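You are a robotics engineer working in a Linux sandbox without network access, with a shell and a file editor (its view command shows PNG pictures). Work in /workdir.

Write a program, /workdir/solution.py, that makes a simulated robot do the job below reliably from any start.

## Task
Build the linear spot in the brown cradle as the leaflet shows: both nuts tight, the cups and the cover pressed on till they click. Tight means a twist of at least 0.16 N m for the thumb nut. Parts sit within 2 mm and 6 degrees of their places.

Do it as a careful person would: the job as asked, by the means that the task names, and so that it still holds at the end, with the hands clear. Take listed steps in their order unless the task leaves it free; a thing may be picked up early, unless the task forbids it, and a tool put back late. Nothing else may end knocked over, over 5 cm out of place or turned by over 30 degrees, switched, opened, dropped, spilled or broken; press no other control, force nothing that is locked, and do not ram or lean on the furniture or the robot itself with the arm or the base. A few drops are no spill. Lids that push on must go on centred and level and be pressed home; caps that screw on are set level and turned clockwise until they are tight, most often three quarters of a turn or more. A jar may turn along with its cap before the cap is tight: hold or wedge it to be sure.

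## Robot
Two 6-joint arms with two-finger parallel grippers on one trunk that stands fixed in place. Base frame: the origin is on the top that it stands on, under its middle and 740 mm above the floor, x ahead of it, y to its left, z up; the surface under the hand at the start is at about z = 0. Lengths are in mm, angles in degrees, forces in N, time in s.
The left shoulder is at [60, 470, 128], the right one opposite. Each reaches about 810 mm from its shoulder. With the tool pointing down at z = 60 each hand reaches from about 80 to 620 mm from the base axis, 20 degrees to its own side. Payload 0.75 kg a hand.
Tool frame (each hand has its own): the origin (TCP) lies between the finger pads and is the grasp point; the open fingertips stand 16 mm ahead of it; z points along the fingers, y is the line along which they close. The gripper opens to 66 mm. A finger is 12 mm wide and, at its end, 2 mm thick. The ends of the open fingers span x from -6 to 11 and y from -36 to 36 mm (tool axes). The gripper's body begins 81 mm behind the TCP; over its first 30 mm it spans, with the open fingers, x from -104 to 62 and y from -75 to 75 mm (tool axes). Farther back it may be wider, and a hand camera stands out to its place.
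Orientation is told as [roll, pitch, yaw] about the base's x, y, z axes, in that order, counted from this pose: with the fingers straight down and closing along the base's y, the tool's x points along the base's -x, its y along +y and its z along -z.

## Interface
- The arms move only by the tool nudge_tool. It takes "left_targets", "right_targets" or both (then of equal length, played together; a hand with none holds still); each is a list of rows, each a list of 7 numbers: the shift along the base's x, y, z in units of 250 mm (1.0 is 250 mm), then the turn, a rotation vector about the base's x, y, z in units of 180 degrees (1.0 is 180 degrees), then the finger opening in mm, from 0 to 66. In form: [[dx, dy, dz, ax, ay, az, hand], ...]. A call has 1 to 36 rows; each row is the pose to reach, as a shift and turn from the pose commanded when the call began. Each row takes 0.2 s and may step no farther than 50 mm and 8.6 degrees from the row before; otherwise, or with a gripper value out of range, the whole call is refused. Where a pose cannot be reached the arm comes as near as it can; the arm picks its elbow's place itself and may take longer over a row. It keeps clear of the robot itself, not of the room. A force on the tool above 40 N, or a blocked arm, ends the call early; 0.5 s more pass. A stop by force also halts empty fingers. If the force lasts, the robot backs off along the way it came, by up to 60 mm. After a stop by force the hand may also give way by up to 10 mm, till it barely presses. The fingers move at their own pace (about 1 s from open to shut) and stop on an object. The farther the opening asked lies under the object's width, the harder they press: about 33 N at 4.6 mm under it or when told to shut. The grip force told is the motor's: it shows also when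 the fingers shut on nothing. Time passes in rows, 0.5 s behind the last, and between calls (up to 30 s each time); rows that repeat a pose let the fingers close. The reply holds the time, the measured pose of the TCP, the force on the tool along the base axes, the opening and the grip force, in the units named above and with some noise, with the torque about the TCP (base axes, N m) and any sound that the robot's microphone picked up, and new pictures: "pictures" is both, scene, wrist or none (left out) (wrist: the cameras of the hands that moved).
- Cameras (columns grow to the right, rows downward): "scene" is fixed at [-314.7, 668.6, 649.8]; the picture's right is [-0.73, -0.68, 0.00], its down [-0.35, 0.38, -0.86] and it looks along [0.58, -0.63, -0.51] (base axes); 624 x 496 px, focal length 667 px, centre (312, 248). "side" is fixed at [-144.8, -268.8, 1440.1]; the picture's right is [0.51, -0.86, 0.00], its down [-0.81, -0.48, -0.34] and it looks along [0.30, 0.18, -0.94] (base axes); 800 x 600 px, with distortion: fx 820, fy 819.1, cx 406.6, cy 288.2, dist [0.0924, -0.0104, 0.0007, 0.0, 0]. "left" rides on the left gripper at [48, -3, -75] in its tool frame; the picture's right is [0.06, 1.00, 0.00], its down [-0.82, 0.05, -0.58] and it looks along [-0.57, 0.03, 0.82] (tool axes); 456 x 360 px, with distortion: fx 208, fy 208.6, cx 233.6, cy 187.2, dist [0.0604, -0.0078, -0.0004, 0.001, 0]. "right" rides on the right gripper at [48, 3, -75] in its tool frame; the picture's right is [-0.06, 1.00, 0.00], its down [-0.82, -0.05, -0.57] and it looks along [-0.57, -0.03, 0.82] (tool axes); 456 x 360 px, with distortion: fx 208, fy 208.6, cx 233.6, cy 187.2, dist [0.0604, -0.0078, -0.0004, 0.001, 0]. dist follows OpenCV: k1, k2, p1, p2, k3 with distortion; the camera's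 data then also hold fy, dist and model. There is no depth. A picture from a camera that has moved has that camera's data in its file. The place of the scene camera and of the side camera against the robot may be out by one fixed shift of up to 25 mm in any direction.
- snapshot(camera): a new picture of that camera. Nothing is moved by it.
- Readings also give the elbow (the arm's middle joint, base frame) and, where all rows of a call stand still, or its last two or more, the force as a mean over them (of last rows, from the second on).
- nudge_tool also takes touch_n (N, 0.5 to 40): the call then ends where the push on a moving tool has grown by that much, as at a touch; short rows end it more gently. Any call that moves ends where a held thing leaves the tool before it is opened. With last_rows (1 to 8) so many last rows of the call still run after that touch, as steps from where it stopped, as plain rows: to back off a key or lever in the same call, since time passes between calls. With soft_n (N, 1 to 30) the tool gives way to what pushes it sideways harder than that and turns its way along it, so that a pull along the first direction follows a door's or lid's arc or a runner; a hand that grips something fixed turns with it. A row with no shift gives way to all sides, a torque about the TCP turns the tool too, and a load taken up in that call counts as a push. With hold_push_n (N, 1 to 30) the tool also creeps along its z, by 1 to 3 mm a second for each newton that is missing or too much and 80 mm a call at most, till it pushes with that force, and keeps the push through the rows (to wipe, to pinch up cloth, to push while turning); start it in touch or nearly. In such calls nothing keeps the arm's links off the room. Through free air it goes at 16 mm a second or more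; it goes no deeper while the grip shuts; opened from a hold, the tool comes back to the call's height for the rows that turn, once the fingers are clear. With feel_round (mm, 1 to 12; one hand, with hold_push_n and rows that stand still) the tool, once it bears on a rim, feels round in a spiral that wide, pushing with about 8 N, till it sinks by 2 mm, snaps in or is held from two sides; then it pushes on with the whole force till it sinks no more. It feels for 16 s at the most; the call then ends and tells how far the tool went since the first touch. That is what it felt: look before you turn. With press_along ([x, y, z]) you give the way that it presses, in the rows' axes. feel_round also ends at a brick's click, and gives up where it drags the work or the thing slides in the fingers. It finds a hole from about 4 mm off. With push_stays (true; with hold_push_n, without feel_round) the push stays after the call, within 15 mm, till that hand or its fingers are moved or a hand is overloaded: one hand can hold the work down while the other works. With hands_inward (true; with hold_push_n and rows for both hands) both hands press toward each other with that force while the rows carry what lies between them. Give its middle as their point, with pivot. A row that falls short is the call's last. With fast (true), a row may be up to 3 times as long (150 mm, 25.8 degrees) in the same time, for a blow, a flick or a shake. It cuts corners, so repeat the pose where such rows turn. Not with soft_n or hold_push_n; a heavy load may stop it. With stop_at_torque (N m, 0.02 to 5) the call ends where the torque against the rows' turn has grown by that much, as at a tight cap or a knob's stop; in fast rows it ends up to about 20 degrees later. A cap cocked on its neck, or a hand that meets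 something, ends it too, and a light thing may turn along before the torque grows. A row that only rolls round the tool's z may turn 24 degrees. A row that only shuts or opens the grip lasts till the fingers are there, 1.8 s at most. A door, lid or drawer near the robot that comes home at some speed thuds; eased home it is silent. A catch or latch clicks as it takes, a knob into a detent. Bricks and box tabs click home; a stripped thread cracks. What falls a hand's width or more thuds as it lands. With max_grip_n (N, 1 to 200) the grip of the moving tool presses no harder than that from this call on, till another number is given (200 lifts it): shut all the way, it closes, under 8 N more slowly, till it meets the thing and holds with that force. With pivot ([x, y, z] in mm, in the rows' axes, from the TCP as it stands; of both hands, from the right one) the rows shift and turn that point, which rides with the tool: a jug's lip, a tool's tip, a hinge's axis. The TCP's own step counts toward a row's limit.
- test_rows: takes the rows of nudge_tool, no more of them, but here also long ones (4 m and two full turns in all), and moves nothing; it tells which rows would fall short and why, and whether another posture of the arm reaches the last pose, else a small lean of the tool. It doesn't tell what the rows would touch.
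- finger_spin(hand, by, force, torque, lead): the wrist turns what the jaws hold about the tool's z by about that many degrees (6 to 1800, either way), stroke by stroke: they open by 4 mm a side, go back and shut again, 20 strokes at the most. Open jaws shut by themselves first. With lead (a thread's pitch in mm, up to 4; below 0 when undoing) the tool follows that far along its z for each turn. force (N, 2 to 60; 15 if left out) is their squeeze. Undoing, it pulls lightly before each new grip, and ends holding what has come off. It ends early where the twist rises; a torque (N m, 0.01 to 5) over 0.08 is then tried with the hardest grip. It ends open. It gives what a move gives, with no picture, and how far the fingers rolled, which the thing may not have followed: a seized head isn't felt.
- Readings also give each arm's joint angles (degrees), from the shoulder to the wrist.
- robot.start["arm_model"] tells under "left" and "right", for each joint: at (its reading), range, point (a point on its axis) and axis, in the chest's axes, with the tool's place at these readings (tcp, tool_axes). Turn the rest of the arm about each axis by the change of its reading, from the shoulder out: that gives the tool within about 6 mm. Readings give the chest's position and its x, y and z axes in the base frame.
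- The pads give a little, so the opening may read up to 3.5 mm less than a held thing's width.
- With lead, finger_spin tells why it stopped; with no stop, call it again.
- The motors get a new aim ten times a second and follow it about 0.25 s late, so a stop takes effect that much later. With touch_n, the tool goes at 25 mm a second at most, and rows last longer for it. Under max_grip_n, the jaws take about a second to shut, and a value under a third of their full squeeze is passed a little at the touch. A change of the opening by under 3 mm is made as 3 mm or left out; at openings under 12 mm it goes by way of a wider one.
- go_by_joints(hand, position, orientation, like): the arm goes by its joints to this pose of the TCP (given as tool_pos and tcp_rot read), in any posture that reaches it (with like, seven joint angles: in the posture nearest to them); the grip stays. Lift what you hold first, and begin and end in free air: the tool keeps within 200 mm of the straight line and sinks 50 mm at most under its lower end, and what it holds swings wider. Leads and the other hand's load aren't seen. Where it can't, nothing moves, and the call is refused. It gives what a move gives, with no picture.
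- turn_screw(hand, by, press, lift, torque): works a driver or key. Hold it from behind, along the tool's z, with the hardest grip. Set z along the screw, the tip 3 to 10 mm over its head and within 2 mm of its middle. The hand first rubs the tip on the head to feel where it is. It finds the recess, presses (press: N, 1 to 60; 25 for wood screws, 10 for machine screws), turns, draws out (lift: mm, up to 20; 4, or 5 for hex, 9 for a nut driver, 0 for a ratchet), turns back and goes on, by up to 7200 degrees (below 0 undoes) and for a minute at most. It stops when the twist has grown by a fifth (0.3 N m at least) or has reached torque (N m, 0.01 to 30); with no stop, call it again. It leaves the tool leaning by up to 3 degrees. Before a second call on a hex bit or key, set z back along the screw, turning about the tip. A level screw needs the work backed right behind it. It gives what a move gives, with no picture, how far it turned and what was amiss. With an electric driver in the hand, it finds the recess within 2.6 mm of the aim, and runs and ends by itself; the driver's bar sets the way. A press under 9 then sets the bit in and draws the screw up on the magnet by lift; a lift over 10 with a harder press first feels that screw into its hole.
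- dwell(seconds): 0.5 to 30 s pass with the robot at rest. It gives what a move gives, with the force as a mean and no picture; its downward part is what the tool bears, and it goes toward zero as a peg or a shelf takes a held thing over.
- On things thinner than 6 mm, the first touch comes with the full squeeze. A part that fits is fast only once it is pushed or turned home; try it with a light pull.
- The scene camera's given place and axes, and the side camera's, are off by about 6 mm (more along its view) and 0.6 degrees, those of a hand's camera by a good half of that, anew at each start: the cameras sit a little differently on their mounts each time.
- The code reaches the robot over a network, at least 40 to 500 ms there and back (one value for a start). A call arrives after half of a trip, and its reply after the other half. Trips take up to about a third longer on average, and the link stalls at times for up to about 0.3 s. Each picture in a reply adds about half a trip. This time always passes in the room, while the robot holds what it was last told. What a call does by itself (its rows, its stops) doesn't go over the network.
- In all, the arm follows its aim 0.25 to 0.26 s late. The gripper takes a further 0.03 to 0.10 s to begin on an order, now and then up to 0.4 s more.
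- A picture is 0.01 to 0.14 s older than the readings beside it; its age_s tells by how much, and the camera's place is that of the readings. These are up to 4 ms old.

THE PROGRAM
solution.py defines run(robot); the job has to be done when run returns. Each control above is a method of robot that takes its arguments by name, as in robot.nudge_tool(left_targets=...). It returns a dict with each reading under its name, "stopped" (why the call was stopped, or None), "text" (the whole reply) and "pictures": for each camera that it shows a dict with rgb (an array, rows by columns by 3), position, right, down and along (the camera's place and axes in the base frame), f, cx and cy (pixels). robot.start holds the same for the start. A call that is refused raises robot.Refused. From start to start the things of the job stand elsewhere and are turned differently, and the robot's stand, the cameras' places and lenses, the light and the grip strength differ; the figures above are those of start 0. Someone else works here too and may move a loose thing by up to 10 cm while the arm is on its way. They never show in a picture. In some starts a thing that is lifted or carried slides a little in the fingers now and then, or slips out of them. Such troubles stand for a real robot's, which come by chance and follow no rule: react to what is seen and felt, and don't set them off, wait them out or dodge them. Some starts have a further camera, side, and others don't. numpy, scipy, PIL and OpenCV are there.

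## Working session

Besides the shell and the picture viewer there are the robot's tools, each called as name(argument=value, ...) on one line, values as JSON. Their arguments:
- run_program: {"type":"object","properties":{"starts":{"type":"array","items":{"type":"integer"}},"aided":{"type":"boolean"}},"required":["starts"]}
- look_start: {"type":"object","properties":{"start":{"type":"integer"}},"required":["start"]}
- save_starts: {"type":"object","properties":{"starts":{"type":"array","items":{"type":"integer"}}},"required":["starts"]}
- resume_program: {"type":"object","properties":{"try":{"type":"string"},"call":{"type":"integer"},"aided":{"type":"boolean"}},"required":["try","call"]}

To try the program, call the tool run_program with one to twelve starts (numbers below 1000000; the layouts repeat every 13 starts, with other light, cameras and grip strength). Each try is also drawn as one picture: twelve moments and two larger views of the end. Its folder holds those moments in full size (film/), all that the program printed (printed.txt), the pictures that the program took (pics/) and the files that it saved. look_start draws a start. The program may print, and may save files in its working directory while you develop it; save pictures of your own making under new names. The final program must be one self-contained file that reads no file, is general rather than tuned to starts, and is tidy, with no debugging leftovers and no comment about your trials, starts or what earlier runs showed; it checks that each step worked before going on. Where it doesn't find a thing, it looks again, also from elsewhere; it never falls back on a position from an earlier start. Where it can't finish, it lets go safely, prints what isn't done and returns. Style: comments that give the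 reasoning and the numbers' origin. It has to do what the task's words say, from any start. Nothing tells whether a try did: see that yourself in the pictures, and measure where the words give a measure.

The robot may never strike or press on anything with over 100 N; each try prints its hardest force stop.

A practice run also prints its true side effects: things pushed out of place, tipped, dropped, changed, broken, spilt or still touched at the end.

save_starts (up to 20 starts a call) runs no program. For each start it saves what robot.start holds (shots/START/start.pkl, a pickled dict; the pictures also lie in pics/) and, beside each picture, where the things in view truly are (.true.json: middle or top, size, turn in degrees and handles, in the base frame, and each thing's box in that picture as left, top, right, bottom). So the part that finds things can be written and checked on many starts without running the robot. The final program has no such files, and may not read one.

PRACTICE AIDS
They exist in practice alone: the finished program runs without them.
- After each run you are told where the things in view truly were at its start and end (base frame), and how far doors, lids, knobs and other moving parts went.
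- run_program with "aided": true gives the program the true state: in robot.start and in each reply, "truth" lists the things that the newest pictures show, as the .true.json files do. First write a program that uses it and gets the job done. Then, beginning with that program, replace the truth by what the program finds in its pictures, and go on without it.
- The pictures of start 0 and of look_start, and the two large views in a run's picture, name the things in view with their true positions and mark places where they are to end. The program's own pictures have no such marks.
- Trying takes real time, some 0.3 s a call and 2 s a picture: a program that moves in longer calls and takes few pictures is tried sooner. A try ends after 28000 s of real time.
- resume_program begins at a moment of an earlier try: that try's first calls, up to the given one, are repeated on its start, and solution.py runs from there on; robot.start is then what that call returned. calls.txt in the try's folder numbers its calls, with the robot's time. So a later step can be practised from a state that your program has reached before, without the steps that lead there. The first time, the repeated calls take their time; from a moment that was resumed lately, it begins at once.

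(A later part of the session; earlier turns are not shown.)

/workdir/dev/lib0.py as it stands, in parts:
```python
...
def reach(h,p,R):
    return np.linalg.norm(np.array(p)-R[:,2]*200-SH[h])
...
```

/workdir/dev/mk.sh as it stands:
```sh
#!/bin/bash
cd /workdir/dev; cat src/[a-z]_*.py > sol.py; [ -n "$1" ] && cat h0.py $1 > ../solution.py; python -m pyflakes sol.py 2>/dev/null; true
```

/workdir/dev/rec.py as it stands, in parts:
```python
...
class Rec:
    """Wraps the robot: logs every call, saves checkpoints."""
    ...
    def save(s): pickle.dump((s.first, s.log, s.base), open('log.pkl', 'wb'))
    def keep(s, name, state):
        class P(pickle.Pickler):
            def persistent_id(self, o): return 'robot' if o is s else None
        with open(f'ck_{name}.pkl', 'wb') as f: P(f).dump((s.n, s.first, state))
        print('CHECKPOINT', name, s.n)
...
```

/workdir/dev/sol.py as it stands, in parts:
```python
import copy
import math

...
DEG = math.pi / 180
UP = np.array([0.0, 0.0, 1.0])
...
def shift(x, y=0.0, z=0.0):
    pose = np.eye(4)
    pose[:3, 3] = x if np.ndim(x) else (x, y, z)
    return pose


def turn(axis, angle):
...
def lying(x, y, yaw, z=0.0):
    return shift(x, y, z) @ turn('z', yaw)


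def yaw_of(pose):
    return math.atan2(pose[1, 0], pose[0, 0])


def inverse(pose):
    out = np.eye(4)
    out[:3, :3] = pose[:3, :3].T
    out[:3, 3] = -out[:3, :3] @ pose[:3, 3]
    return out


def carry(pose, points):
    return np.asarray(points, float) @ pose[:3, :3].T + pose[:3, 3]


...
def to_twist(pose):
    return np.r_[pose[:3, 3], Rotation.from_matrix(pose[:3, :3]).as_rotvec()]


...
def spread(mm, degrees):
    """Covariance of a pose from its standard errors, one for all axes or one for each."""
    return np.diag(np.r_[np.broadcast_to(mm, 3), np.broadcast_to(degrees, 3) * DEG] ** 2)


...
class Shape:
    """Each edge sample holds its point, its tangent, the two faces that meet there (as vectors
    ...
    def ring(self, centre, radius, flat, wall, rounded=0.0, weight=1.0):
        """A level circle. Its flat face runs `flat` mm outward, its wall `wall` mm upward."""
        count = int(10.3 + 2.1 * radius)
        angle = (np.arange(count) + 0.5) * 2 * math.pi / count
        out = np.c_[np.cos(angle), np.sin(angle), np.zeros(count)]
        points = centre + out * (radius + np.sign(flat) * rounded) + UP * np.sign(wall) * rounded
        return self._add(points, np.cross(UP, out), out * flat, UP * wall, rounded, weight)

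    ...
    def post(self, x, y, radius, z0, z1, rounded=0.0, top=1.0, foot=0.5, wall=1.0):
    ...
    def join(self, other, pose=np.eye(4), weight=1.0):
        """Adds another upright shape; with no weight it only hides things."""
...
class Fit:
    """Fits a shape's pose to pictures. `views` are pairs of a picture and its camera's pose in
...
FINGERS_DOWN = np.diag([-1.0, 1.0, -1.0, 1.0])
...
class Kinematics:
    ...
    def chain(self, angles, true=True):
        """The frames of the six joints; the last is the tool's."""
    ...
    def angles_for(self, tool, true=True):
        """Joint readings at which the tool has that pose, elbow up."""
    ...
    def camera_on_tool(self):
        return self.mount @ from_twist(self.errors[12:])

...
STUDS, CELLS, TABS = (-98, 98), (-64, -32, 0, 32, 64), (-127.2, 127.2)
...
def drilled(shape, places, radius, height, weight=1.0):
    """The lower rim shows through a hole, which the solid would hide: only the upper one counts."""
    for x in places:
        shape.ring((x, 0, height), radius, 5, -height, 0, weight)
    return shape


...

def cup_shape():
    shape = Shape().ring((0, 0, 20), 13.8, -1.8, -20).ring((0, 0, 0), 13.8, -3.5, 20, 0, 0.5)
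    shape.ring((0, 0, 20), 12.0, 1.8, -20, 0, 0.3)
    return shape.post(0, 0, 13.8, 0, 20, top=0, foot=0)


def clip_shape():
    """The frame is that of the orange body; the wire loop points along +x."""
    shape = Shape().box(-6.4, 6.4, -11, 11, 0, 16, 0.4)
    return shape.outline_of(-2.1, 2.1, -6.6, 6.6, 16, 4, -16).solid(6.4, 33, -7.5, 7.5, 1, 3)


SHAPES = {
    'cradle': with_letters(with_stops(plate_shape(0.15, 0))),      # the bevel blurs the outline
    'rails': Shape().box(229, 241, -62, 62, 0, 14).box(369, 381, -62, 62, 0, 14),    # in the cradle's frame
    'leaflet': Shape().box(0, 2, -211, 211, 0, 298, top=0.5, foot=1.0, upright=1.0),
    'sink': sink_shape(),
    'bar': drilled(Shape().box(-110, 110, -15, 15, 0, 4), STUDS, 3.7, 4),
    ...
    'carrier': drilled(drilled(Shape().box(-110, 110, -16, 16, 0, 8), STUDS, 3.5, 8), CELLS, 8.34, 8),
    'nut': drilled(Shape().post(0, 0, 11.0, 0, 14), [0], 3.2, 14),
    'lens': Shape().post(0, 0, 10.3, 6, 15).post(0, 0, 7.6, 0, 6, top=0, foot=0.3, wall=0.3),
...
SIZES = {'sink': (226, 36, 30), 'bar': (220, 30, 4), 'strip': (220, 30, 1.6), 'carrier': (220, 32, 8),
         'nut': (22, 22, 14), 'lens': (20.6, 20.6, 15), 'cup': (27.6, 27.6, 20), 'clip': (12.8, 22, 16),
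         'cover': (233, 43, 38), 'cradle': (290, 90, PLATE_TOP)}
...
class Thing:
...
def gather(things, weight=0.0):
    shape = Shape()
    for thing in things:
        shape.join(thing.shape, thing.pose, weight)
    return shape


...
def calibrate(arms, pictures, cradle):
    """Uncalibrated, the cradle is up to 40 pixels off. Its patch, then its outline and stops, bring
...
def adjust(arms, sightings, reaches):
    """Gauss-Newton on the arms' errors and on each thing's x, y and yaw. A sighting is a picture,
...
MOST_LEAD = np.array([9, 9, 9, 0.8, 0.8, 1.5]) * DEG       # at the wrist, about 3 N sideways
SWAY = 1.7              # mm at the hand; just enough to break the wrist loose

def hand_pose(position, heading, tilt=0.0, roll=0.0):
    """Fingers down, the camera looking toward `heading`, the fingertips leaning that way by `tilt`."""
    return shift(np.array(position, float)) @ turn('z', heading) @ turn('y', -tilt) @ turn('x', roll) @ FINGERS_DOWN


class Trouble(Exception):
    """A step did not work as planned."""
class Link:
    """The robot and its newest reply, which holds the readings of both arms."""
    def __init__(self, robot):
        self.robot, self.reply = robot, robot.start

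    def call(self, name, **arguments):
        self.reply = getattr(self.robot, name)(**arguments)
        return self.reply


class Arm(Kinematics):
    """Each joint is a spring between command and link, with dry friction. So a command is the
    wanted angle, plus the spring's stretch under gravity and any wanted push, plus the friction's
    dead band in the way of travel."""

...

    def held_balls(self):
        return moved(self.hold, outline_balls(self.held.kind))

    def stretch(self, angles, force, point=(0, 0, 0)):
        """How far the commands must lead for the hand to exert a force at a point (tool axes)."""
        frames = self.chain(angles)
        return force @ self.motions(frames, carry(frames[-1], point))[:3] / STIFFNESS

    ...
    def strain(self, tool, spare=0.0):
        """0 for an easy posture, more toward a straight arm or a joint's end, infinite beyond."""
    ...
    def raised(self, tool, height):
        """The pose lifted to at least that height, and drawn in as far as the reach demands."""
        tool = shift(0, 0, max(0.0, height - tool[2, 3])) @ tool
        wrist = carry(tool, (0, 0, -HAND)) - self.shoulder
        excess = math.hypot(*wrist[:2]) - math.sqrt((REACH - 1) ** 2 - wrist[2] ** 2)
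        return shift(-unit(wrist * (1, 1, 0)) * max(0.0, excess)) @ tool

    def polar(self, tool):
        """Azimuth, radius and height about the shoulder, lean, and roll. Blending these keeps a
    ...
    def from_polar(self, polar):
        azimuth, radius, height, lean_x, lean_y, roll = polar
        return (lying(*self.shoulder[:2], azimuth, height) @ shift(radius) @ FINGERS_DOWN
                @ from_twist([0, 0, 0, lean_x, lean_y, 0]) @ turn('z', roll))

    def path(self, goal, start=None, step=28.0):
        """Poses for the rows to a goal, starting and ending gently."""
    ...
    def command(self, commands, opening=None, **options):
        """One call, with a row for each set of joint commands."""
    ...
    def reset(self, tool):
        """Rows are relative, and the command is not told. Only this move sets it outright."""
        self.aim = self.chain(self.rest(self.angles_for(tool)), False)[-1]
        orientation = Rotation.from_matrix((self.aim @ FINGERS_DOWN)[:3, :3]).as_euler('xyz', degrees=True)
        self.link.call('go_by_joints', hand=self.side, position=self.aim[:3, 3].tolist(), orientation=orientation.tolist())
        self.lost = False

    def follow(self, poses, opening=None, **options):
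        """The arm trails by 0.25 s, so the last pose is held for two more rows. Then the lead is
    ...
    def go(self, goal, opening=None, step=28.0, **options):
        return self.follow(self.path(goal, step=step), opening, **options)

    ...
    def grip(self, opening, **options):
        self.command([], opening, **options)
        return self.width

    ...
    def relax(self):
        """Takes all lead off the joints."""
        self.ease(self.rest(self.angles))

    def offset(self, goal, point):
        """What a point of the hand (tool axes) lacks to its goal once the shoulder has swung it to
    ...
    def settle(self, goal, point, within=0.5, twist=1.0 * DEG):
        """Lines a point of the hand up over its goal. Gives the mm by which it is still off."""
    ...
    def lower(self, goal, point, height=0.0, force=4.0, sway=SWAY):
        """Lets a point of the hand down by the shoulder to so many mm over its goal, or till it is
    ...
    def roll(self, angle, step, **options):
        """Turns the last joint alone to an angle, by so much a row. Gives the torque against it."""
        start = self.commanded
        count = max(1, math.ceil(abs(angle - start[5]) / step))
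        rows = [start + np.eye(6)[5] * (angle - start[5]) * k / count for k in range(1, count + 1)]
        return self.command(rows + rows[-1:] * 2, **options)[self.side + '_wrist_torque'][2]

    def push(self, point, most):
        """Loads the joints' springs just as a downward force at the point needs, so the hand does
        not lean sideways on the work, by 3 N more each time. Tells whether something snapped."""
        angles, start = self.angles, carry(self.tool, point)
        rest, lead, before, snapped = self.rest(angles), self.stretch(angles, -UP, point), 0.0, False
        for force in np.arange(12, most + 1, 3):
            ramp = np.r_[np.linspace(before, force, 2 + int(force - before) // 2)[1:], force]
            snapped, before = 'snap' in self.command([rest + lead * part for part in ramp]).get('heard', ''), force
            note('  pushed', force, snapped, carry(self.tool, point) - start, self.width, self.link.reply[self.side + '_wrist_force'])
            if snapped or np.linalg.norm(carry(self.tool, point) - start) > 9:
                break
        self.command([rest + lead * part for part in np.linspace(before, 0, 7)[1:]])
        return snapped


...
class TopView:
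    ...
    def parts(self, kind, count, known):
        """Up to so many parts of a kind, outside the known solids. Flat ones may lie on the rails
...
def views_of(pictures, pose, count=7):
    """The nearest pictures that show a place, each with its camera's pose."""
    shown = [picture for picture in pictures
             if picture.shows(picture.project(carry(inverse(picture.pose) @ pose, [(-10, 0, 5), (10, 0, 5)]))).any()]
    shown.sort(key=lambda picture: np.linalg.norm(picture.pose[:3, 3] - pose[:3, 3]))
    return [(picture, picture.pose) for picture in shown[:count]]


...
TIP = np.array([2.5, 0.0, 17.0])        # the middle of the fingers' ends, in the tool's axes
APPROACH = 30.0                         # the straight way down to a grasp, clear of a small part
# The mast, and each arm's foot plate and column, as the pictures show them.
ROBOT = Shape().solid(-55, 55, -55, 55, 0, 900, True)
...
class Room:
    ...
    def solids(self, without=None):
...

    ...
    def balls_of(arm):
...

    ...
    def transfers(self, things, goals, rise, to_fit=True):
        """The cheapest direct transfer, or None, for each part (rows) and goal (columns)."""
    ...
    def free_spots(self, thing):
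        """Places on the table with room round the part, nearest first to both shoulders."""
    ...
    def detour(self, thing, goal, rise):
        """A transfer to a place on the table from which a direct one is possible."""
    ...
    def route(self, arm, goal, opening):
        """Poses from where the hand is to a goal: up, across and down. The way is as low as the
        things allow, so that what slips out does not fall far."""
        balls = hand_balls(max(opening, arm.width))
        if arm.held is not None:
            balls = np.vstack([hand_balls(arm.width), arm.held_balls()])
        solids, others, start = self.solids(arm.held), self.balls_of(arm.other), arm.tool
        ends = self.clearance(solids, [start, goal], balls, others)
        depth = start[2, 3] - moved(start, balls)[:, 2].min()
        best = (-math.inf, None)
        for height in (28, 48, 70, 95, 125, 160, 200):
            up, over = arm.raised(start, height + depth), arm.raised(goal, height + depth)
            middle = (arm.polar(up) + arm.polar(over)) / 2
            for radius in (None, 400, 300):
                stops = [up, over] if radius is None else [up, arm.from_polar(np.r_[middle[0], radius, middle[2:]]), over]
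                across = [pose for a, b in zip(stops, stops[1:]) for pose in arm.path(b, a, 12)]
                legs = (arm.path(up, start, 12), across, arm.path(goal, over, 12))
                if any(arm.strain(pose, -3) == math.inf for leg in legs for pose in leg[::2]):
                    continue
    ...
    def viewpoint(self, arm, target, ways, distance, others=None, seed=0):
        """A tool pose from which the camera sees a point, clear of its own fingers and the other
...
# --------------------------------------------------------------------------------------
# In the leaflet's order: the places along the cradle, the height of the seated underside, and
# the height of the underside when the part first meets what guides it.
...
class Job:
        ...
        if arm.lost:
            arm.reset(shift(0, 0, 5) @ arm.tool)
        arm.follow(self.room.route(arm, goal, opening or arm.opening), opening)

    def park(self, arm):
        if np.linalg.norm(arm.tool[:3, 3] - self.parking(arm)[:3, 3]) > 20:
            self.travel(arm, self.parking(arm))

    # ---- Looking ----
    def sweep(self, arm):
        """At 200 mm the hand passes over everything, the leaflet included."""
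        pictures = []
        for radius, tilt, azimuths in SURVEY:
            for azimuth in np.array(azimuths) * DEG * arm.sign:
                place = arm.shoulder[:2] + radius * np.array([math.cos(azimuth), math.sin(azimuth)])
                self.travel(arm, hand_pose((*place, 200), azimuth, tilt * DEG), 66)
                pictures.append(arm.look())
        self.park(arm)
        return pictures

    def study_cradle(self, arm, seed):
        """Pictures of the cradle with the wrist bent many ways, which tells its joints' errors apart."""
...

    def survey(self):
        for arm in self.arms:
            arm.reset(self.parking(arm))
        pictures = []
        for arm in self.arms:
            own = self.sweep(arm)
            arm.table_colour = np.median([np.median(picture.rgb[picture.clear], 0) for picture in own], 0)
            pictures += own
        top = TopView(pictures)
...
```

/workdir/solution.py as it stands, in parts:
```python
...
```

```bash
cd /workdir/dev; python - <<'E'
import re
p='src/d_parts.py';s=open(p).read()
a=s.index('def cup_shape():');b=s.index('def clip_shape():')
s=s[:a]+'''def cup_shape():
    """A tube whose wall is rounded off toward a thin rim."""
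    shape = Shape().post(0, 0, 13.85, 0, 17.8, top=0).ring((0, 0, 20.4), 13.85, -1.8, -20, 2.6)
    return shape.post(0, 0, 12.1, 0, 20.4, top=0, foot=0, wall=0).ring((0, 0, 20.4), 12.1, 1.8, -20, 0, 0.5)


'''+s[b:]
s=s.replace("'nut': drilled(Shape().post(0, 0, 11.0, 0, 14), [0], 3.2, 14),","'nut': drilled(Shape().post(0, 0, 11.0, 2.5, 14, top=0).ring((0, 0, 14), 10.5, -7, -2), [0], 3.25, 14),")
open(p,'w').write(s)

p='src/b_vision.py';s=open(p).read()
s=s.rstrip('\n')+'''


def best_fit(views, shape, guesses, doubt, cover=None):
    """The fit from the first guess if it is good, else the best from all of them."""
    best = None
    for guess in guesses:
        fit = Fit(views, shape, guess, doubt, (5, 2.5, 1.5), cover)
        fit.score *= min(1.0, fit.count / 15)
        if best is None or fit.score > best.score + 0.04:
            best = fit
        if best.score > 0.85:
            break
    return best
'''
open(p,'w').write(s)

p='src/f_motion.py';s=open(p).read()
s=s.replace('''        self.robot, self.reply = robot, robot.start

    def call(self, name, **arguments):
        self.reply = getattr(self.robot, name)(**arguments)
        return self.reply
''','''        self.robot, self.reply = robot, robot.start
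        self.snaps = 0

    def call(self, name, **arguments):
        try:
            self.reply = getattr(self.robot, name)(**arguments)
        except self.robot.Refused as refusal:
            raise Trouble(str(refusal))
        self.snaps += 'snap' in (self.reply.get('heard') or '')
        return self.reply
''')
s=s.replace('''        self.aim = self.chain(self.rest(self.angles_for(tool)), False)[-1]
        orientation = Rotation.from_matrix((self.aim @ FINGERS_DOWN)[:3, :3]).as_euler('xyz', degrees=True)
        self.link.call('go_by_joints', hand=self.side, position=self.aim[:3, 3].tolist(), orientation=orientation.tolist())
        self.lost = False
''','''        aim = self.chain(self.rest(self.angles_for(tool)), False)[-1]
        orientation = Rotation.from_matrix((aim @ FINGERS_DOWN)[:3, :3]).as_euler('xyz', degrees=True)
        self.link.call('go_by_joints', hand=self.side, position=aim[:3, 3].tolist(), orientation=orientation.tolist())
        self.aim, self.lost = aim, False
''')
a=s.index('    def push(self')
s=s[:a]+'''    def push(self, point):
        """Loads the joints' springs just as a downward force at the point needs, so the hand does
        not lean sideways on the work, by 3 N more each time till something snaps. The friction
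        takes about 4 N of it, and 40 N stop the robot."""
        angles, start, snaps = self.angles, carry(self.tool, point), self.link.snaps
        rest, lead, before = self.rest(angles), self.stretch(angles, -UP, point), 0.0
        for force in range(12, 43, 3):
            self.command([rest + lead * part for part in np.r_[np.linspace(before, force, 2 + (force - int(before)) // 2)[1:], force]])
            before = force
            note('  pushed', force, carry(self.tool, point) - start, self.width, self.link.reply[self.side + '_wrist_force'])
            if self.link.snaps > snaps or np.linalg.norm(carry(self.tool, point) - start) > 9:
                break
        self.command([rest + lead * part for part in np.linspace(before, 0, 7)[1:]])

    def rise(self, height=APPROACH):
        """Straight up and out of the work, where a lost command can be set anew."""
        self.go(self.raised(self.tool, self.tool[2, 3] + height), step=8)
        if self.lost:
            self.reset(self.tool)
'''
s=s.replace("SWAY = 1.7 ","APPROACH = 30.0         # the straight way down to a grasp, clear of a small part\nSWAY = 1.7 ")
open(p,'w').write(s)

p='src/h_plan.py';s=open(p).read()
s=re.sub(r"APPROACH = 30.0 .*\n","",s)
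s=s.replace("for height in (28, 48, 70, 95, 125, 160, 200):","for height in (45, 70, 95, 125, 160, 200):")
s=s.replace('''        things allow, so that what slips out does not fall far."""''','''        things allow, so that what slips out does not fall far, but it clears a loose part that
        was moved unseen."""''')
open(p,'w').write(s)

p='src/i_job.py';s=open(p).read()
head=s[:s.index('# In the leaflet')]
look=s[s.index('    # ---- Looking ----'):s.index('    def survey(self):')]
new=head+'''# In the leaflet's order. `places` run along the cradle. The rest are heights of the underside: when
# seated; at the gates, where the part meets something that it has to pass; and where it is let go.
Step = collections.namedtuple('Step', 'places seat gates let_go')
STEPS = {'sink': Step((0,), 10.0, (18.0,), 8.5), 'bar': Step((0,), 40.0, (64.0,), 39.0),
         'strip': Step((0,), 44.0, (64.0,), 43.0), 'carrier': Step((0,), 45.6, (64.0,), 44.6),
         'nut': Step(STUDS, 53.6, (64.0,), 56.6), 'lens': Step(CELLS, 47.6, (53.6,), 48.6),
         'cup': Step(CELLS, 53.6, (62.6,), 59.0), 'clip': Step(TABS, 25.0, (39.5,), 25.0),
         'cover': Step((0,), 36.3, (68.0, 54.0, 40.0), 36.0)}
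LOADS = {'sink': 3.0, 'bar': 2.0, 'carrier': 0.4, 'cover': 0.6}         # N, from the arm's sag
HOVER = 6.0
# Radius about the shoulder, tilt and azimuths whose pictures cover an arm's half of the table.
SURVEY = ((235, 0, (15, -35, -85)), (390, 0, (-75, -35, 5)), (470, 15, (-5, -35, -65)))
CAMERA_DOUBT = spread(0.4, 0.12)                            # what calibration leaves
STACK_DOUBT = spread((0.8, 0.8, 0.05), (0.02, 0.02, 0.3))   # the play in the cradle


def note(*words):
    print(*words)


def gap_of(a, b):
    twist = to_twist(inverse(b) @ a)
    return np.r_[twist[:3], twist[3:] / DEG]


def is_long(kind):
    return SIZES[kind][0] > 100


def levelled(pose, height):
    return lying(*pose[:2, 3], yaw_of(pose), height)


class Job:
    def __init__(self, robot):
        self.link = Link(robot)
        self.arms = [Arm(self.link, side) for side in ('left', 'right')]
        self.arms[0].other, self.arms[1].other = self.arms[::-1]
        self.room = Room(self.arms)
        self.source = None              # where the part in hand was taken from
        self.pending = None             # the part that is set on but not yet fast, and its place
        self.last_seen = {}             # kind: where a part went missing
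        self.searches = 0

    @property
    def cradle(self):
        return self.room.fixed[0].pose

    # ---- Moving about ----
    @staticmethod
    def parking(arm):
        return arm.from_polar([0, 250, 190, 0, 0, 0])

    def travel(self, arm, goal, opening=None):
        if arm.lost:
            arm.rise()
        arm.follow(self.room.route(arm, goal, opening or arm.opening), opening)

    def park(self, arm):
        if np.linalg.norm(arm.tool[:3, 3] - self.parking(arm)[:3, 3]) > 20:
            self.travel(arm, self.parking(arm))

'''+look.replace('def sweep(self, arm):','def sweep(self, arm, swing=0.0):').replace('np.array(azimuths) * DEG','(np.array(azimuths) + swing) * DEG')+'''    def take_stock(self, pictures):
        """The distinct kinds go first and rule out their places for the others."""
        top, self.room.loose = TopView(pictures), []
        for kind in ('strip', 'bar', 'cover', 'carrier', 'sink', 'nut', 'clip', 'cup', 'lens'):
            if self.goals(kind):
                self.room.loose += top.parts(kind, len(self.goals(kind)), self.room.solids())
        note('stock', [(thing.kind, round(thing.score, 2), *map(round, thing.pose[:3, 3])) for thing in self.room.loose], len(self.room.loose))

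    def survey(self):
        for arm in self.arms:
            arm.reset(self.parking(arm))
        pictures = []
        for arm in self.arms:
            own = self.sweep(arm)
            arm.table_colour = np.median([np.median(picture.rgb[picture.clear], 0) for picture in own], 0)
            pictures += own
        top = TopView(pictures)
        cradle, leaflet = Thing('cradle', top.cradle()), Thing('leaflet', top.leaflet())
        self.room.fixed = [cradle, leaflet]
        for seed, arm in enumerate(self.arms):
            pictures += self.study_cradle(arm, seed)
        score = calibrate(self.arms, pictures, cradle)
        leaflet.pose = Fit(views_of(pictures, leaflet.pose, 20), leaflet.shape, TopView(pictures).leaflet(),
                           spread(5, 2), (7, 4, 2)).pose
        rails = Thing('rails', cradle.pose)
        self.room.fixed.append(rails)
        self.take_stock(pictures)
        # The parts that lie flat on the table spread the calibration over all of it.
        sightings = [(picture, cradle, cradle.shape) for picture in pictures]
        for thing in self.room.loose:
            if thing.kind not in ('bar', 'strip', 'sink') and abs(thing.pose[2, 3]) < 6:
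                thing.pose = levelled(thing.pose, 0.0)
                sightings += [(picture, thing, thing.shape) for picture, _ in views_of(pictures, thing.pose)]
        score = min(score, adjust(self.arms, sightings, (4, 2.5, 1.5, 1.5)))
        note('calibration', round(score, 2), cradle.pose[:2, 3], yaw_of(cradle.pose) / DEG)
        rails.pose = cradle.pose
        for thing in self.room.loose:
            thing.pose = Fit(views_of(pictures, thing.pose), thing.shape, thing.pose, spread(2, 1), (3, 1.5, 1.5)).pose

    def lose(self, thing):
        self.room.loose.remove(thing)
        self.last_seen[thing.kind] = thing.pose[:3, 3] * (1, 1, 0)

    def search(self, kind):
        """Looks for a part from three sides round where it went missing; else over the whole table."""
        self.searches += 1
        if kind in self.last_seen:
            place, pictures = self.last_seen.pop(kind), []
            arm = min(self.arms, key=lambda arm: np.linalg.norm(arm.shoulder - place))
            self.park(arm.other)
            inward = lying(0, 0, math.atan2(*(arm.shoulder - place)[1::-1]))
            for way in ((0.5, -0.5, 1), (0.3, 0, 1), (0.5, 0.5, 1)):
                tool = self.room.viewpoint(arm, place, [carry(inward, way)], 240, seed=self.searches)
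                if tool is not None:
                    self.travel(arm, tool, 66)
                    pictures.append(arm.look())
            found = TopView(pictures, place[:2] - 190, place[:2] + 190).parts(kind, 1, self.room.solids())
            note('  found', [(round(thing.score, 2), thing.pose[:3, 3]) for thing in found], 'near', place)
            self.room.loose += found
            if found:
                return
        for arm in self.arms:
            self.park(arm)
        self.take_stock([picture for arm in self.arms for picture in self.sweep(arm, (12, -12, 0)[self.searches % 3])])
        if not any(thing.kind == kind for thing in self.room.loose):
            raise Trouble('no %s is to be seen' % kind)

    def aligned(self, views, things, near, doubt):
        """The rigid motion that brings some things to where the views show them."""
        frame = shift(near)
        shape = Shape().join(gather(things, 1.0), inverse(frame))
        cover = gather([thing for thing in self.room.things() if thing not in things])
        fit = Fit(views, shape, frame, doubt, (1.5 + 3 * doubt[0, 0] ** 0.5, 1.5, 1.5), cover)
        note('    aligned', [thing.kind for thing in things][:1], gap_of(fit.pose, frame), round(fit.score, 2), round(fit.count))
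        return fit.pose @ inverse(frame)

    def steadied(self, picture, near, on_stack=True):
        """A view whose camera pose is corrected by where it shows the cradle and what is built on it."""
        camera = picture.pose
        for things, doubt in ((self.room.fixed[:1], CAMERA_DOUBT), (self.room.built * on_stack, STACK_DOUBT)):
            if things:
                camera = inverse(self.aligned([(picture, camera)], things, near, doubt)) @ camera
        return picture, camera

    def follow_stack(self, pictures, near):
        """The assembly can slide in the cradle, and the carrier on the studs."""
        views = [self.steadied(picture, near, False) for picture in pictures]
        upper = [thing for thing in self.room.built if thing.kind in ('carrier', 'lens', 'cup')]
        for things, doubt in ((self.room.built, 2 * STACK_DOUBT), (upper, STACK_DOUBT / 4)):
            if things:
                motion = self.aligned(views, things, near, doubt)
                for thing in things:
                    thing.pose = levelled(motion @ thing.pose, thing.pose[2, 3])

    # ---- Taking ----
    def take(self, thing, transfer):
        arm, width = transfer.arm, SIZES[thing.kind][1]
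        thing.pose = transfer.source
        self.park(arm.other)
        self.travel(arm, shift(0, 0, APPROACH) @ thing.pose @ transfer.grasp, min(66, width + 30))
        self.refit(thing, arm.look(), spread((1.5, 1.5, 0.5), (0.5, 0.5, 2)))
        arm.grip(width + 2 * transfer.gap)
        arm.go(shift(0, 0, 6) @ thing.pose @ transfer.grasp, step=10)
        self.refit(thing, arm.look(), spread((0.7, 0.7, 0.4), (0.4, 0.4, 1)))
        tool = thing.pose @ transfer.grasp
        arm.settle(tool, TIP, 1.0, 2 * DEG)
        # For the thinnest parts the fingertips have to be right on the table.
        short = arm.lower(tool, TIP, -1.5 * (carry(tool, TIP)[2] < 1.2), 2.0)
        arm.relax()
        note('  at grasp', gap_of(arm.tool, tool))
        if short > 4 or abs(arm.grip(0) - width + 1.0) > 3.2:
            self.lose(thing)
            raise Trouble('the fingers did not close on the ' + thing.kind)
        arm.held, arm.hold, arm.load = thing, inverse(arm.tool) @ thing.pose, LOADS.get(thing.kind, 0.1)
        self.source = thing.pose
        self.in_hand(arm, spread((0.5, 2, 0.5), (1, 0.5, 2)))
        arm.rise()
        self.in_hand(arm, spread(0.7, 1))

    def refit(self, thing, picture, doubt):
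        guesses = [thing.pose @ shift(x, y) for x in (0, -4, 4) for y in (0, -4, 4)]
        fit = best_fit([(picture, picture.pose)], thing.shape, guesses, doubt, gather(self.room.things(thing)))
        note('  refit', thing.kind, gap_of(fit.pose, thing.pose), round(fit.score, 2), round(fit.count))
        if fit.score < 0.55:
            self.lose(thing)
            raise Trouble('the %s is not where it was' % thing.kind)
        thing.pose = fit.pose

    def in_hand(self, arm, doubt):
        """Finds the part in the fingers. It can have slid along the pads, or turned between them."""
        picture = arm.look()
        slips = sorted(itertools.product((0, -5, 5), (0, 4, 8), (0, -4, 4, -9, 9, -15, 15)), key=np.linalg.norm)
        guesses = [shift(x, 0, z + 12) @ turn('y', pitch * DEG) @ shift(0, 0, -12) @ arm.hold for x, z, pitch in slips]
        fit = best_fit([(picture, arm.camera_on_tool())], arm.held.shape, guesses, doubt)
        note('  in hand', gap_of(fit.pose, arm.hold), round(fit.score, 2), round(fit.count), arm.width)
        if fit.score < 0.5 or not arm.holds():
            raise Trouble('the %s has slipped' % arm.held.kind)
        arm.hold, arm.held.pose = fit.pose, picture.tool @ fit.pose

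    # ---- Setting on ----
    def watch(self, arm, goal, height):
        """The own camera sees little beside a long part, and judges its pitch poorly. So the other
        one comes to where it sees the part's end from the side and from above."""
        watcher, across = arm.other, self.cradle[:3, 1]
        target = carry(levelled(goal, height), (95 * np.sign(goal[1, 0]) * watcher.sign, 0, SIZES[arm.held.kind][2] / 2))
        others = np.vstack([self.room.balls_of(arm) + (0, 0, z, 0) for z in (goal[2, 3] - height, 0, APPROACH)])
        tool = self.room.viewpoint(watcher, target, (across + UP, -across + UP), 135, others)
        if tool is None:
            return [arm]
        self.travel(watcher, tool, 66)
        return [watcher, arm]

    def measure(self, arm, goal, doubt, lookers):
        """Finds the held part against the assembly, and so how the hand in effect holds it."""
        thing, pictures = arm.held, [looker.look() for looker in lookers]
        thing.pose = pictures[-1].tool @ arm.hold
        views = [self.steadied(picture, goal[:3, 3]) for picture in pictures]
        fit = Fit(views, thing.shape, thing.pose, doubt, (5, 3, 1.5, 1.5), gather(self.room.things(thing)))
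        note('  measured', gap_of(fit.pose, thing.pose), round(fit.score, 2), 'off', gap_of(fit.pose, goal))
        if fit.score < 0.7:
            return self.in_hand(arm, spread(1, 1.5))
        thing.pose, arm.hold = fit.pose, inverse(pictures[-1].tool) @ fit.pose

    def line_up(self, arm, gate, lookers):
        """Leaves the part hovering so that the shoulder lowers it straight through a gate."""
        twist = (0.25 if is_long(arm.held.kind) else 1.5) * DEG
        arm.go(shift(0, 0, HOVER) @ gate @ inverse(arm.hold), step=6)
        for doubt, within in ((spread((2.5, 1, 1), 1), 0.9), (spread(0.4, 0.4), 0.45)):
            self.measure(arm, gate, doubt, lookers)
            arm.settle(gate @ inverse(arm.hold), arm.hold[:3, 3], within, twist)
            note('  settled', self.link.robot.n, arm.offset(gate @ inverse(arm.hold), arm.hold[:3, 3])[0] / (1, 1, DEG))

    def lower_part(self, arm, place, height, force=4.0, sway=SWAY):
        """Lowers the held part toward a height, steering it down to a place. Gives the height reached."""
        reached = arm.lower(place @ inverse(arm.hold), arm.hold[:3, 3], height - place[2, 3], force, sway)
        note('  lowered to', height, self.link.robot.n, gap_of(arm.tool @ arm.hold, place), self.link.reply[arm.side + '_wrist_force'])
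        return reached + place[2, 3]

    def thread(self, arm, goal, lookers):
        """Takes the held part through its gates and down. Tells whether it got there."""
        step = STEPS[arm.held.kind]
        for height in step.gates:
            gate, below = levelled(goal, height), max(height - 5, step.let_go)
            self.line_up(arm, gate, lookers)
            # The cover's last gate is too near its seat to be told from it.
            passed = height - 2 if height > step.seat + 5 else math.inf
            if all(self.lower_part(arm, gate, below, 4.0, sway) > passed for sway in (SWAY, 2 * SWAY)):
                return False
        return below == step.let_go or self.lower_part(arm, goal, step.let_go, 2.0) < step.seat + 10

    def insert(self, arm, goal):
        """Gives the arms whose cameras see the part at its place."""
        top = STEPS[arm.held.kind].gates[0]
        above = levelled(goal, top + HOVER + 12)
        self.travel(arm, above @ inverse(arm.hold))
        self.in_hand(arm, spread(1, 1.5))
        lookers = self.watch(arm, goal, top + HOVER) if is_long(arm.held.kind) else [arm]
        for _ in range(3):
            if self.thread(arm, goal, lookers):
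                return lookers
            arm.rise(above[2, 3] - (arm.tool @ arm.hold)[2, 3])
            self.in_hand(arm, spread(1, 1.5))
        raise Trouble('the %s does not go on' % arm.held.kind)

    def release(self, arm):
        thing = arm.held
        thing.pose, arm.held, arm.load = arm.tool @ arm.hold, None, 0.0
        arm.relax()
        arm.grip(SIZES[thing.kind][1] + 7)
        arm.rise()

    def set_down(self, arm, spot):
        thing = arm.held
        self.travel(arm, shift(0, 0, 15) @ spot @ inverse(arm.hold))
        self.in_hand(arm, spread(1, 1.5))
        arm.go(shift(0, 0, 4) @ spot @ inverse(arm.hold), step=5)
        self.lower_part(arm, spot, spot[2, 3] - 1.5, 2.0, 0.0)
        self.release(arm)
        thing.pose = shift(np.r_[thing.pose[:2, 3] - spot[:2, 3], 0]) @ spot

    # ---- Making fast ----
    def regrip(self, arm, seat, roll):
        """Takes a nut anew, with the wrist rolled back and the fingertips 6 mm over the nut's seat."""
        arm.grip(SIZES['nut'][1] + 9)
        if arm.lost:
            arm.rise()
        tool = hand_pose(carry(seat, (0, 0, 6 + TIP[2])), 0.0)
        tool = tool @ turn('z', roll - arm.angles_for(tool)[5])
        arm.roll(roll, 22 * DEG)
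        if np.linalg.norm(arm.tool[:3, 3] - tool[:3, 3]) > 2.0:
            arm.go(shift(0, 0, max(0.0, arm.tool[2, 3] - tool[2, 3] - 15)) @ tool, step=8)
            arm.settle(tool, np.zeros(3), 1.0, 5 * DEG)
            arm.lower(tool, np.zeros(3))
            arm.relax()
        note('   regrip', self.link.robot.n, arm.tool[:3, 3] - tool[:3, 3])
        if abs(arm.grip(0) - SIZES['nut'][1]) > 3:
            raise Trouble('the nut is not between the fingers')

    def screw_down(self, arm, seat):
        """About six turns of 1 mm. Free, the wrist reads up to 0.13 N m, all of it its own friction.
        The pads slip at 0.3 N m, and would walk off the nut if they went on slipping."""
        for _ in range(18):
            try:
                torque = arm.roll(120 * DEG, 7.5 * DEG, stop_at_torque=0.1)
                note('   stroke', torque, arm.tool[:3, 3] - seat[:3, 3])
            except Trouble:
                self.regrip(arm, seat, 0.0)
                torques = []
                while len(torques) < 8 and max(torques, default=0) < 0.3:
                    torques.append(arm.roll(3 * DEG * (len(torques) + 1), 1.5 * DEG))
                note('   torques', torques)
                if max(torques) > 0.22:
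                    arm.relax()
                    arm.grip(SIZES['nut'][1] + 9)
                    return arm.rise()
            else:
                arm.relax()
                self.regrip(arm, seat, -120 * DEG)
        raise Trouble('the nut does not get tight')

    def upright_over(self, top, headings):
        """A leaning hand would bear on one side only: the arm and pose that stand best on a place."""
        options = [(arm.strain(shift(0, 0, APPROACH) @ tool, 2) + tilt, arm, tool)
                   for arm in self.arms for heading in headings for tilt in (3, 7, 11, 15)
                   for tool in [hand_pose(top, heading, tilt * DEG) @ shift(-TIP)]]
        return min(options, key=lambda option: option[0])[1:]

    def press(self, thing, goal):
        """Both fingertips press till it snaps: on the cover beside its middle hole, and in a cup
        as a wedge, which centres itself 6 mm deep where fingertips on the rim would tip it."""
        if thing.kind == 'cup':
            top, opening, headings, depths = carry(goal, (0, 0, 21)), 11, np.arange(0, 360, 15) * DEG, (3, 10)
        else:
            top, opening, headings, depths = carry(goal, (16, 0, 39.2)), 28, yaw_of(goal) + np.array([0, math.pi]), (-2.5, 3)
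        arm, tool = self.upright_over(top, headings)
        self.park(arm.other)
        self.travel(arm, shift(0, 0, APPROACH) @ tool, 66)
        picture, camera = self.check_seat(thing, goal, [arm.look()])[0]
        tool = picture.pose @ inverse(camera) @ shift(np.r_[thing.pose[:2, 3] - goal[:2, 3], 0]) @ tool
        arm.go(shift(0, 0, 7) @ tool, opening, step=6)
        arm.settle(tool, TIP, 0.5, 5 * DEG)
        snaps, depth = self.link.snaps, -arm.lower(tool, TIP, -9, 3.0)
        note('  touch', arm.side, depth, gap_of(arm.tool, tool), arm.width, math.degrees(math.acos(-tool[2, 2])))
        if depths[0] < depth < depths[1]:
            arm.push(TIP)
        arm.grip(opening - 4)
        arm.rise()
        if self.link.snaps == snaps:
            raise Trouble('the %s did not click' % thing.kind)
        return arm

    def check_seat(self, thing, goal, pictures, proud=0.0):
        """Finds a part at its place, or up to so many mm over it. Elsewhere it counts as loose again."""
        thing.pose = goal
        views = [self.steadied(picture, goal[:3, 3]) for picture in pictures]
        tilts = (0, -2, 2, -5, 5) if is_long(thing.kind) else (0,)
        guesses = [goal @ shift(0, 0, z) @ turn('y', tilt * DEG) for z in (0, 4, 8) for tilt in tilts]
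        fit = best_fit(views, thing.shape, guesses, spread(1.5, 1.5), gather(self.room.things(thing)))
        thing.pose = fit.pose
        off = carry(inverse(goal) @ fit.pose, [(end * SIZES[thing.kind][0] / 2, 0, 0) for end in (-1, 0, 1)])
        note('  seat', thing.kind, gap_of(fit.pose, goal), round(fit.score, 2), round(fit.count))
        if fit.score < 0.45 or np.hypot(*off[1, :2]) > 3.0 or off[:, 2].max() > 3.0 + proud:
            self.pending = None
            if fit.score < 0.6:
                self.lose(thing)
            raise Trouble('the %s is not seated' % thing.kind)
        return views

    # ---- The order of work ----
    def goals(self, kind):
        """The places that are still free for a kind of part."""
        step, base = STEPS[kind], self.cradle
        for thing in self.room.built:
            if thing.kind == 'sink' or (thing.kind == 'carrier' and kind in ('lens', 'cup')):
                base = thing.pose
        goals = [levelled(base, step.seat) @ lying(x, 0, math.pi * (x < 0)) for x in step.places]
        taken = [thing.pose[:2, 3] for thing in self.room.built if thing.kind == kind]
        return [goal for goal in goals if all(np.linalg.norm(goal[:2, 3] - place) > 12 for place in taken)]

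    def choose(self, kind):
        """Pairs the loose parts with the free places so that few need a second hand. A part that
        lies on the assembly goes first."""
        things, goals = [thing for thing in self.room.loose if thing.kind == kind], self.goals(kind)
        things = [thing for thing in things if thing.pose[2, 3] > 20] or things
        rise = STEPS[kind].gates[0] - STEPS[kind].seat + HOVER + 12
        table = self.room.transfers(things, goals, rise)
        costs = np.array([[min(transfer.cost, 40) if transfer else 50 for transfer in row] for row in table])
        row, column = min(zip(*linear_sum_assignment(costs)), key=lambda pair: costs[pair])
        direct = table[row][column]
        return things[row], direct or self.room.detour(things[row], goals[column], rise), direct is not None

    def advance(self, kind):
        """Brings one part to its place and makes it fast, or brings it within the other arm's reach."""
        lookers = None
        if self.pending is None:
            if not any(thing.kind == kind for thing in self.room.loose):
                self.search(kind)
            thing, transfer, direct = self.choose(kind)
            arm = transfer.arm
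            note(kind.upper(), self.link.robot.n, round(self.link.reply['t']), arm.side, direct, round(transfer.cost, 1), thing.pose[:3, 3], transfer.goal[:3, 3], 'tilt', round(math.degrees(math.acos(-transfer.grasp[2, 2]))), transfer.gap)
            self.take(thing, transfer)
            if not direct:
                return self.set_down(arm, transfer.goal)
            lookers = self.insert(arm, transfer.goal)
            self.pending = thing, transfer.goal, arm
            if kind == 'nut':
                arm.held, arm.load = None, 0.0
            else:
                self.release(arm)
        thing, goal, arm = self.pending
        thing.pose = goal
        if kind == 'nut':
            if lookers is None:
                self.travel(arm, hand_pose(carry(goal, (0, 0, 40 + TIP[2])), arm.polar(goal)[0]), 66)
                self.check_seat(thing, goal, [arm.look()], 7.0)
                self.regrip(arm, goal, -120 * DEG)
            self.screw_down(arm, goal)
        elif kind in ('cup', 'cover'):
            lookers = [self.press(thing, goal)]
        lookers = lookers or [arm]
        lookers[-1].grip(66)
        pictures = [looker.look() for looker in lookers]
        self.check_seat(thing, goal, pictures)
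        self.pending, thing.pose = None, levelled(thing.pose, goal[2, 3])
        self.room.loose.remove(thing)
        self.room.built.append(thing)
        self.follow_stack(pictures, goal[:3, 3])
        note('  sink at', gap_of(self.room.built[0].pose, self.cradle)[[0, 1, 5]])

    def recover(self):
        """Leaves both hands empty and clear of the work. A part that is still held goes back to
        where it lay, or to a free place if that was on the assembly."""
        for arm in self.arms:
            thing = arm.held
            if thing is not None and arm.holds():
                try:
                    arm.rise()
                    self.set_down(arm, self.source if self.source[2, 3] < 20 else self.room.free_spots(thing)[0])
                except Trouble:
                    self.put_down(arm)
            if arm.held is not None:
                thing.pose, arm.held, arm.load = arm.tool @ arm.hold, None, 0.0
                self.lose(thing)
            if arm.tool[2, 3] < 110:
                arm.grip(arm.width + 8)
                arm.rise()

    def put_down(self, arm):
        """Lowers whatever is between the fingers till it meets the table, over the nearest free place."""
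        if arm.holds():
            spot = min(self.room.free_spots(arm.held), key=lambda spot: np.linalg.norm(spot[:2, 3] - arm.tool[:2, 3]))
            tool = shift(spot[:3, 3] - (arm.tool @ arm.hold)[:3, 3]) @ arm.tool
            self.travel(arm, shift(0, 0, 20) @ tool)
            arm.lower(tool, TIP, -3, 3.0, 0.0)
            arm.relax()

    def build(self):
        self.survey()
        for kind in STEPS:
            self.finish(kind)

    def finish(self, kind):
        """Each part may need a second hand and a second try, and a few more are spare."""
        for _ in range(3 * len(STEPS[kind].places) + 5):
            try:
                self.advance(kind)
            except Trouble as trouble:
                note('TROUBLE', self.link.robot.n, trouble)
                self.recover()
            if not self.goals(kind):
                return
        raise Trouble('the %s could not be fitted' % kind)


def run(robot):
    job = Job(robot)
    try:
        job.build()
    except Trouble as trouble:
        missing = [kind for kind in STEPS if not job.room.fixed or job.goals(kind)]
        print('Stopped: %s. Not done: %s.' % (trouble, ', '.join(missing)))
    for arm in job.arms:
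        job.park(arm)
'''
open(p,'w').write(new)

p='src/a_geom.py';s=open(p).read()
s=s.replace("import copy\n","import collections\nimport copy\nimport itertools\n")
open(p,'w').write(s)
p='src/f_motion.py';s=open(p).read()
s=s.replace('''    def held_balls(self):''','''    def holds(self):
        """The pads give, so the opening reads about 1 mm under the part's width."""
        return abs(self.width - SIZES[self.held.kind][1] + 1.0) < 5

    def held_balls(self):''')
open(p,'w').write(s)
E
cat > y1.py <<'E'
def run(robot):
  R=Rec(robot);job=Job(R);drive(R,job,True)
E
cat > h0.py <<'E'
import sys; sys.path.insert(0,'/workdir/dev')
import importlib, shutil, os, time
shutil.copy('/workdir/dev/sol.py','sol.py');sys.path.insert(0,os.getcwd())
from sol import *
from rec import *
real=sys.stdout;sys.stdout = open('out.txt', 'w', buffering=1)
def drive(R,job,fresh,last='cover',limit=3):
  advance=Job.advance;t0=time.time();fails={}
  class Enough(Exception):pass
  def adv(self,kind):
    R.tag=kind;R.keep(str(R.n),job)
    try:advance(self,kind)
    except Trouble:
      fails[kind]=fails.get(kind,0)+1
      if fails[kind]>limit:print(traceback.format_exc());raise Enough()
      raise
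    finally:print('   real',round(time.time()-t0),'cpu',round(time.process_time()))
  Job.advance=adv
  try:
    if fresh:job.survey()
    else:
      for t in job.room.things():t.shape=SHAPES[t.kind]
    for kind in STEPS:
      if job.goals(kind):job.finish(kind)
      if kind==last:break
    R.keep('end',job)
    for arm in job.arms:job.park(arm)
  except Exception: print(traceback.format_exc())
  finally:
    R.save();print('built',len(job.room.built),'troubles',fails,'t',round(job.link.reply['t']),'real',round(time.time()-t0),file=real)
E
./mk.sh y1.py; python -c "import sol"
```

```text
(no output)
```

```bash
cd /workdir/dev; cat > y2.py <<'E'
def run(robot):
  R=Rec(robot);job=Job(R);drive(R,job,True,'nut')
E
./mk.sh y2.py
```

```text
(no output)
```

run_program(starts=[15,20])

```text
start 15: the program ran to its end; ended at 1473 s after 593 calls; force stops 0; side effects: none; picture: runs/039_start15/film.png
truly, at the start (base frame, mm): heat sink middle [194.0, 326.0, 27.0], turned 81.0 degrees; copper bar middle [355.0, 270.0, 16.0], turned -86.0 degrees; led strip middle [529.0, 175.0, 1.0], turned -92.0 degrees; lens carrier middle [258.0, 0.0, 4.0], turned -65.0 degrees; spring clip middle [378.0, -574.0, 8.0], turned -58.0 degrees; spring clip middle [634.0, -286.0, 8.0], turned -109.0 degrees; cell lens middle [239.0, -336.0, 8.0], turned 153.0 degrees; cell lens middle [468.0, -94.0, 8.0], turned 17.0 degrees; cell lens middle [191.0, -363.0, 8.0], turned 123.0 degrees; cell lens middle [384.0, -417.0, 8.0], turned 13.0 degrees; thumb nut middle [109.0, 21.0, 7.0], turned -9.0 degrees; thumb nut middle [362.0, -231.0, 7.0], turned -157.0 degrees; glare cup middle [321.0, -492.0, 10.0], turned 60.0 degrees; glare cup middle [224.0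, -151.0, 10.0], turned -17.0 degrees; glare cup middle [349.0, -315.0, 10.0], turned 75.0 degrees; glare cup middle [244.0, -384.0, 10.0], turned 9.0 degrees
truly, at the end (base frame, mm): heat sink middle [380.0, -60.0, 37.0], turned 90.0 degrees; copper bar middle [379.0, -59.0, 42.0], turned -90.0 degrees; led strip middle [379.0, -59.0, 45.0], turned -90.0 degrees; lens carrier middle [380.0, -59.0, 50.0], turned -90.0 degrees; spring clip middle [378.0, -574.0, 8.0], turned -58.0 degrees; spring clip middle [634.0, -286.0, 8.0], turned -109.0 degrees; cell lens middle [239.0, -336.0, 8.0], turned 153.0 degrees; cell lens middle [468.0, -94.0, 8.0], turned 17.0 degrees; cell lens middle [191.0, -363.0, 8.0], turned 123.0 degrees; cell lens middle [384.0, -417.0, 8.0], turned 13.0 degrees; thumb nut middle [381.0, 38.0, 61.0], turned -56.0 degrees; thumb nut middle [379.0, -158.0, 61.0], turned -88.0 degrees; glare cup middle [321.0, -492.0, 10.0], turned 60.0 degrees; glare cup middle [224.0, -151.0, 10.0], turned -17.0 degrees; glare cup middle [349.0, -315.0, 10.0], turned 75.0 degrees; glare cup middle [244.0, -384.0, 10.0], turned 9.0 degrees
built 6 troubles {'strip': 1} t 1473 real 1505

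start 20: the program ran to its end; ended at 1441 s after 587 calls; force stops 0; side effects: none; picture: runs/039_start20/film.png
truly, at the start (base frame, mm): heat sink middle [243.0, 317.0, 27.0], turned 79.0 degrees; copper bar middle [335.0, 349.0, 16.0], turned -90.0 degrees; led strip middle [450.0, 363.0, 11.0], turned -76.0 degrees; lens carrier middle [544.0, 417.0, 4.0], turned 92.0 degrees; spring clip middle [211.0, -202.0, 8.0], turned 43.0 degrees; spring clip middle [286.0, -214.0, 8.0], turned -64.0 degrees; cell lens middle [456.0, 213.0, 8.0], turned 145.0 degrees; cell lens middle [279.0, 101.0, 8.0], turned 160.0 degrees; cell lens middle [214.0, -19.0, 8.0], turned 175.0 degrees; cell lens middle [303.0, -377.0, 8.0], turned 169.0 degrees; cell lens middle [141.0, -334.0, 8.0], turned -73.0 degrees; thumb nut middle [293.0, -74.0, 7.0], turned 117.0 degrees; thumb nut middle [225.0, -64.0, 7.0], turned -23.0 degrees; glare cup middle [141.0, 25.0, 10.0], turned 139.0 degrees; glare cup middle [500.0, -96.0, 10.0], turned 17.0 degrees; glare cup middle [512.0, 48.0, 10.0], turned -90.0 degrees
truly, at the end (base frame, mm): heat sink middle [380.0, 40.0, 37.0], turned 90.0 degrees; copper bar middle [379.0, 41.0, 42.0], turned -90.0 degrees; led strip middle [381.0, 40.0, 45.0], turned -90.0 degrees; lens carrier middle [381.0, 40.0, 50.0], turned 90.0 degrees; spring clip middle [211.0, -202.0, 8.0], turned 43.0 degrees; spring clip middle [286.0, -214.0, 8.0], turned -64.0 degrees; cell lens middle [456.0, 213.0, 8.0], turned 145.0 degrees; cell lens middle [279.0, 101.0, 8.0], turned 160.0 degrees; cell lens middle [214.0, -19.0, 8.0], turned 175.0 degrees; cell lens middle [303.0, -377.0, 8.0], turned 169.0 degrees; cell lens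 middle [141.0, -334.0, 8.0], turned -73.0 degrees; thumb nut middle [381.0, 138.0, 61.0], turned 40.0 degrees; thumb nut middle [379.0, -58.0, 61.0], turned 18.0 degrees; glare cup middle [141.0, 25.0, 10.0], turned 139.0 degrees; glare cup middle [500.0, -96.0, 10.0], turned 17.0 degrees; glare cup middle [512.0, 48.0, 10.0], turned -90.0 degrees
built 6 troubles {'sink': 2, 'nut': 1} t 1441 real 1519
```

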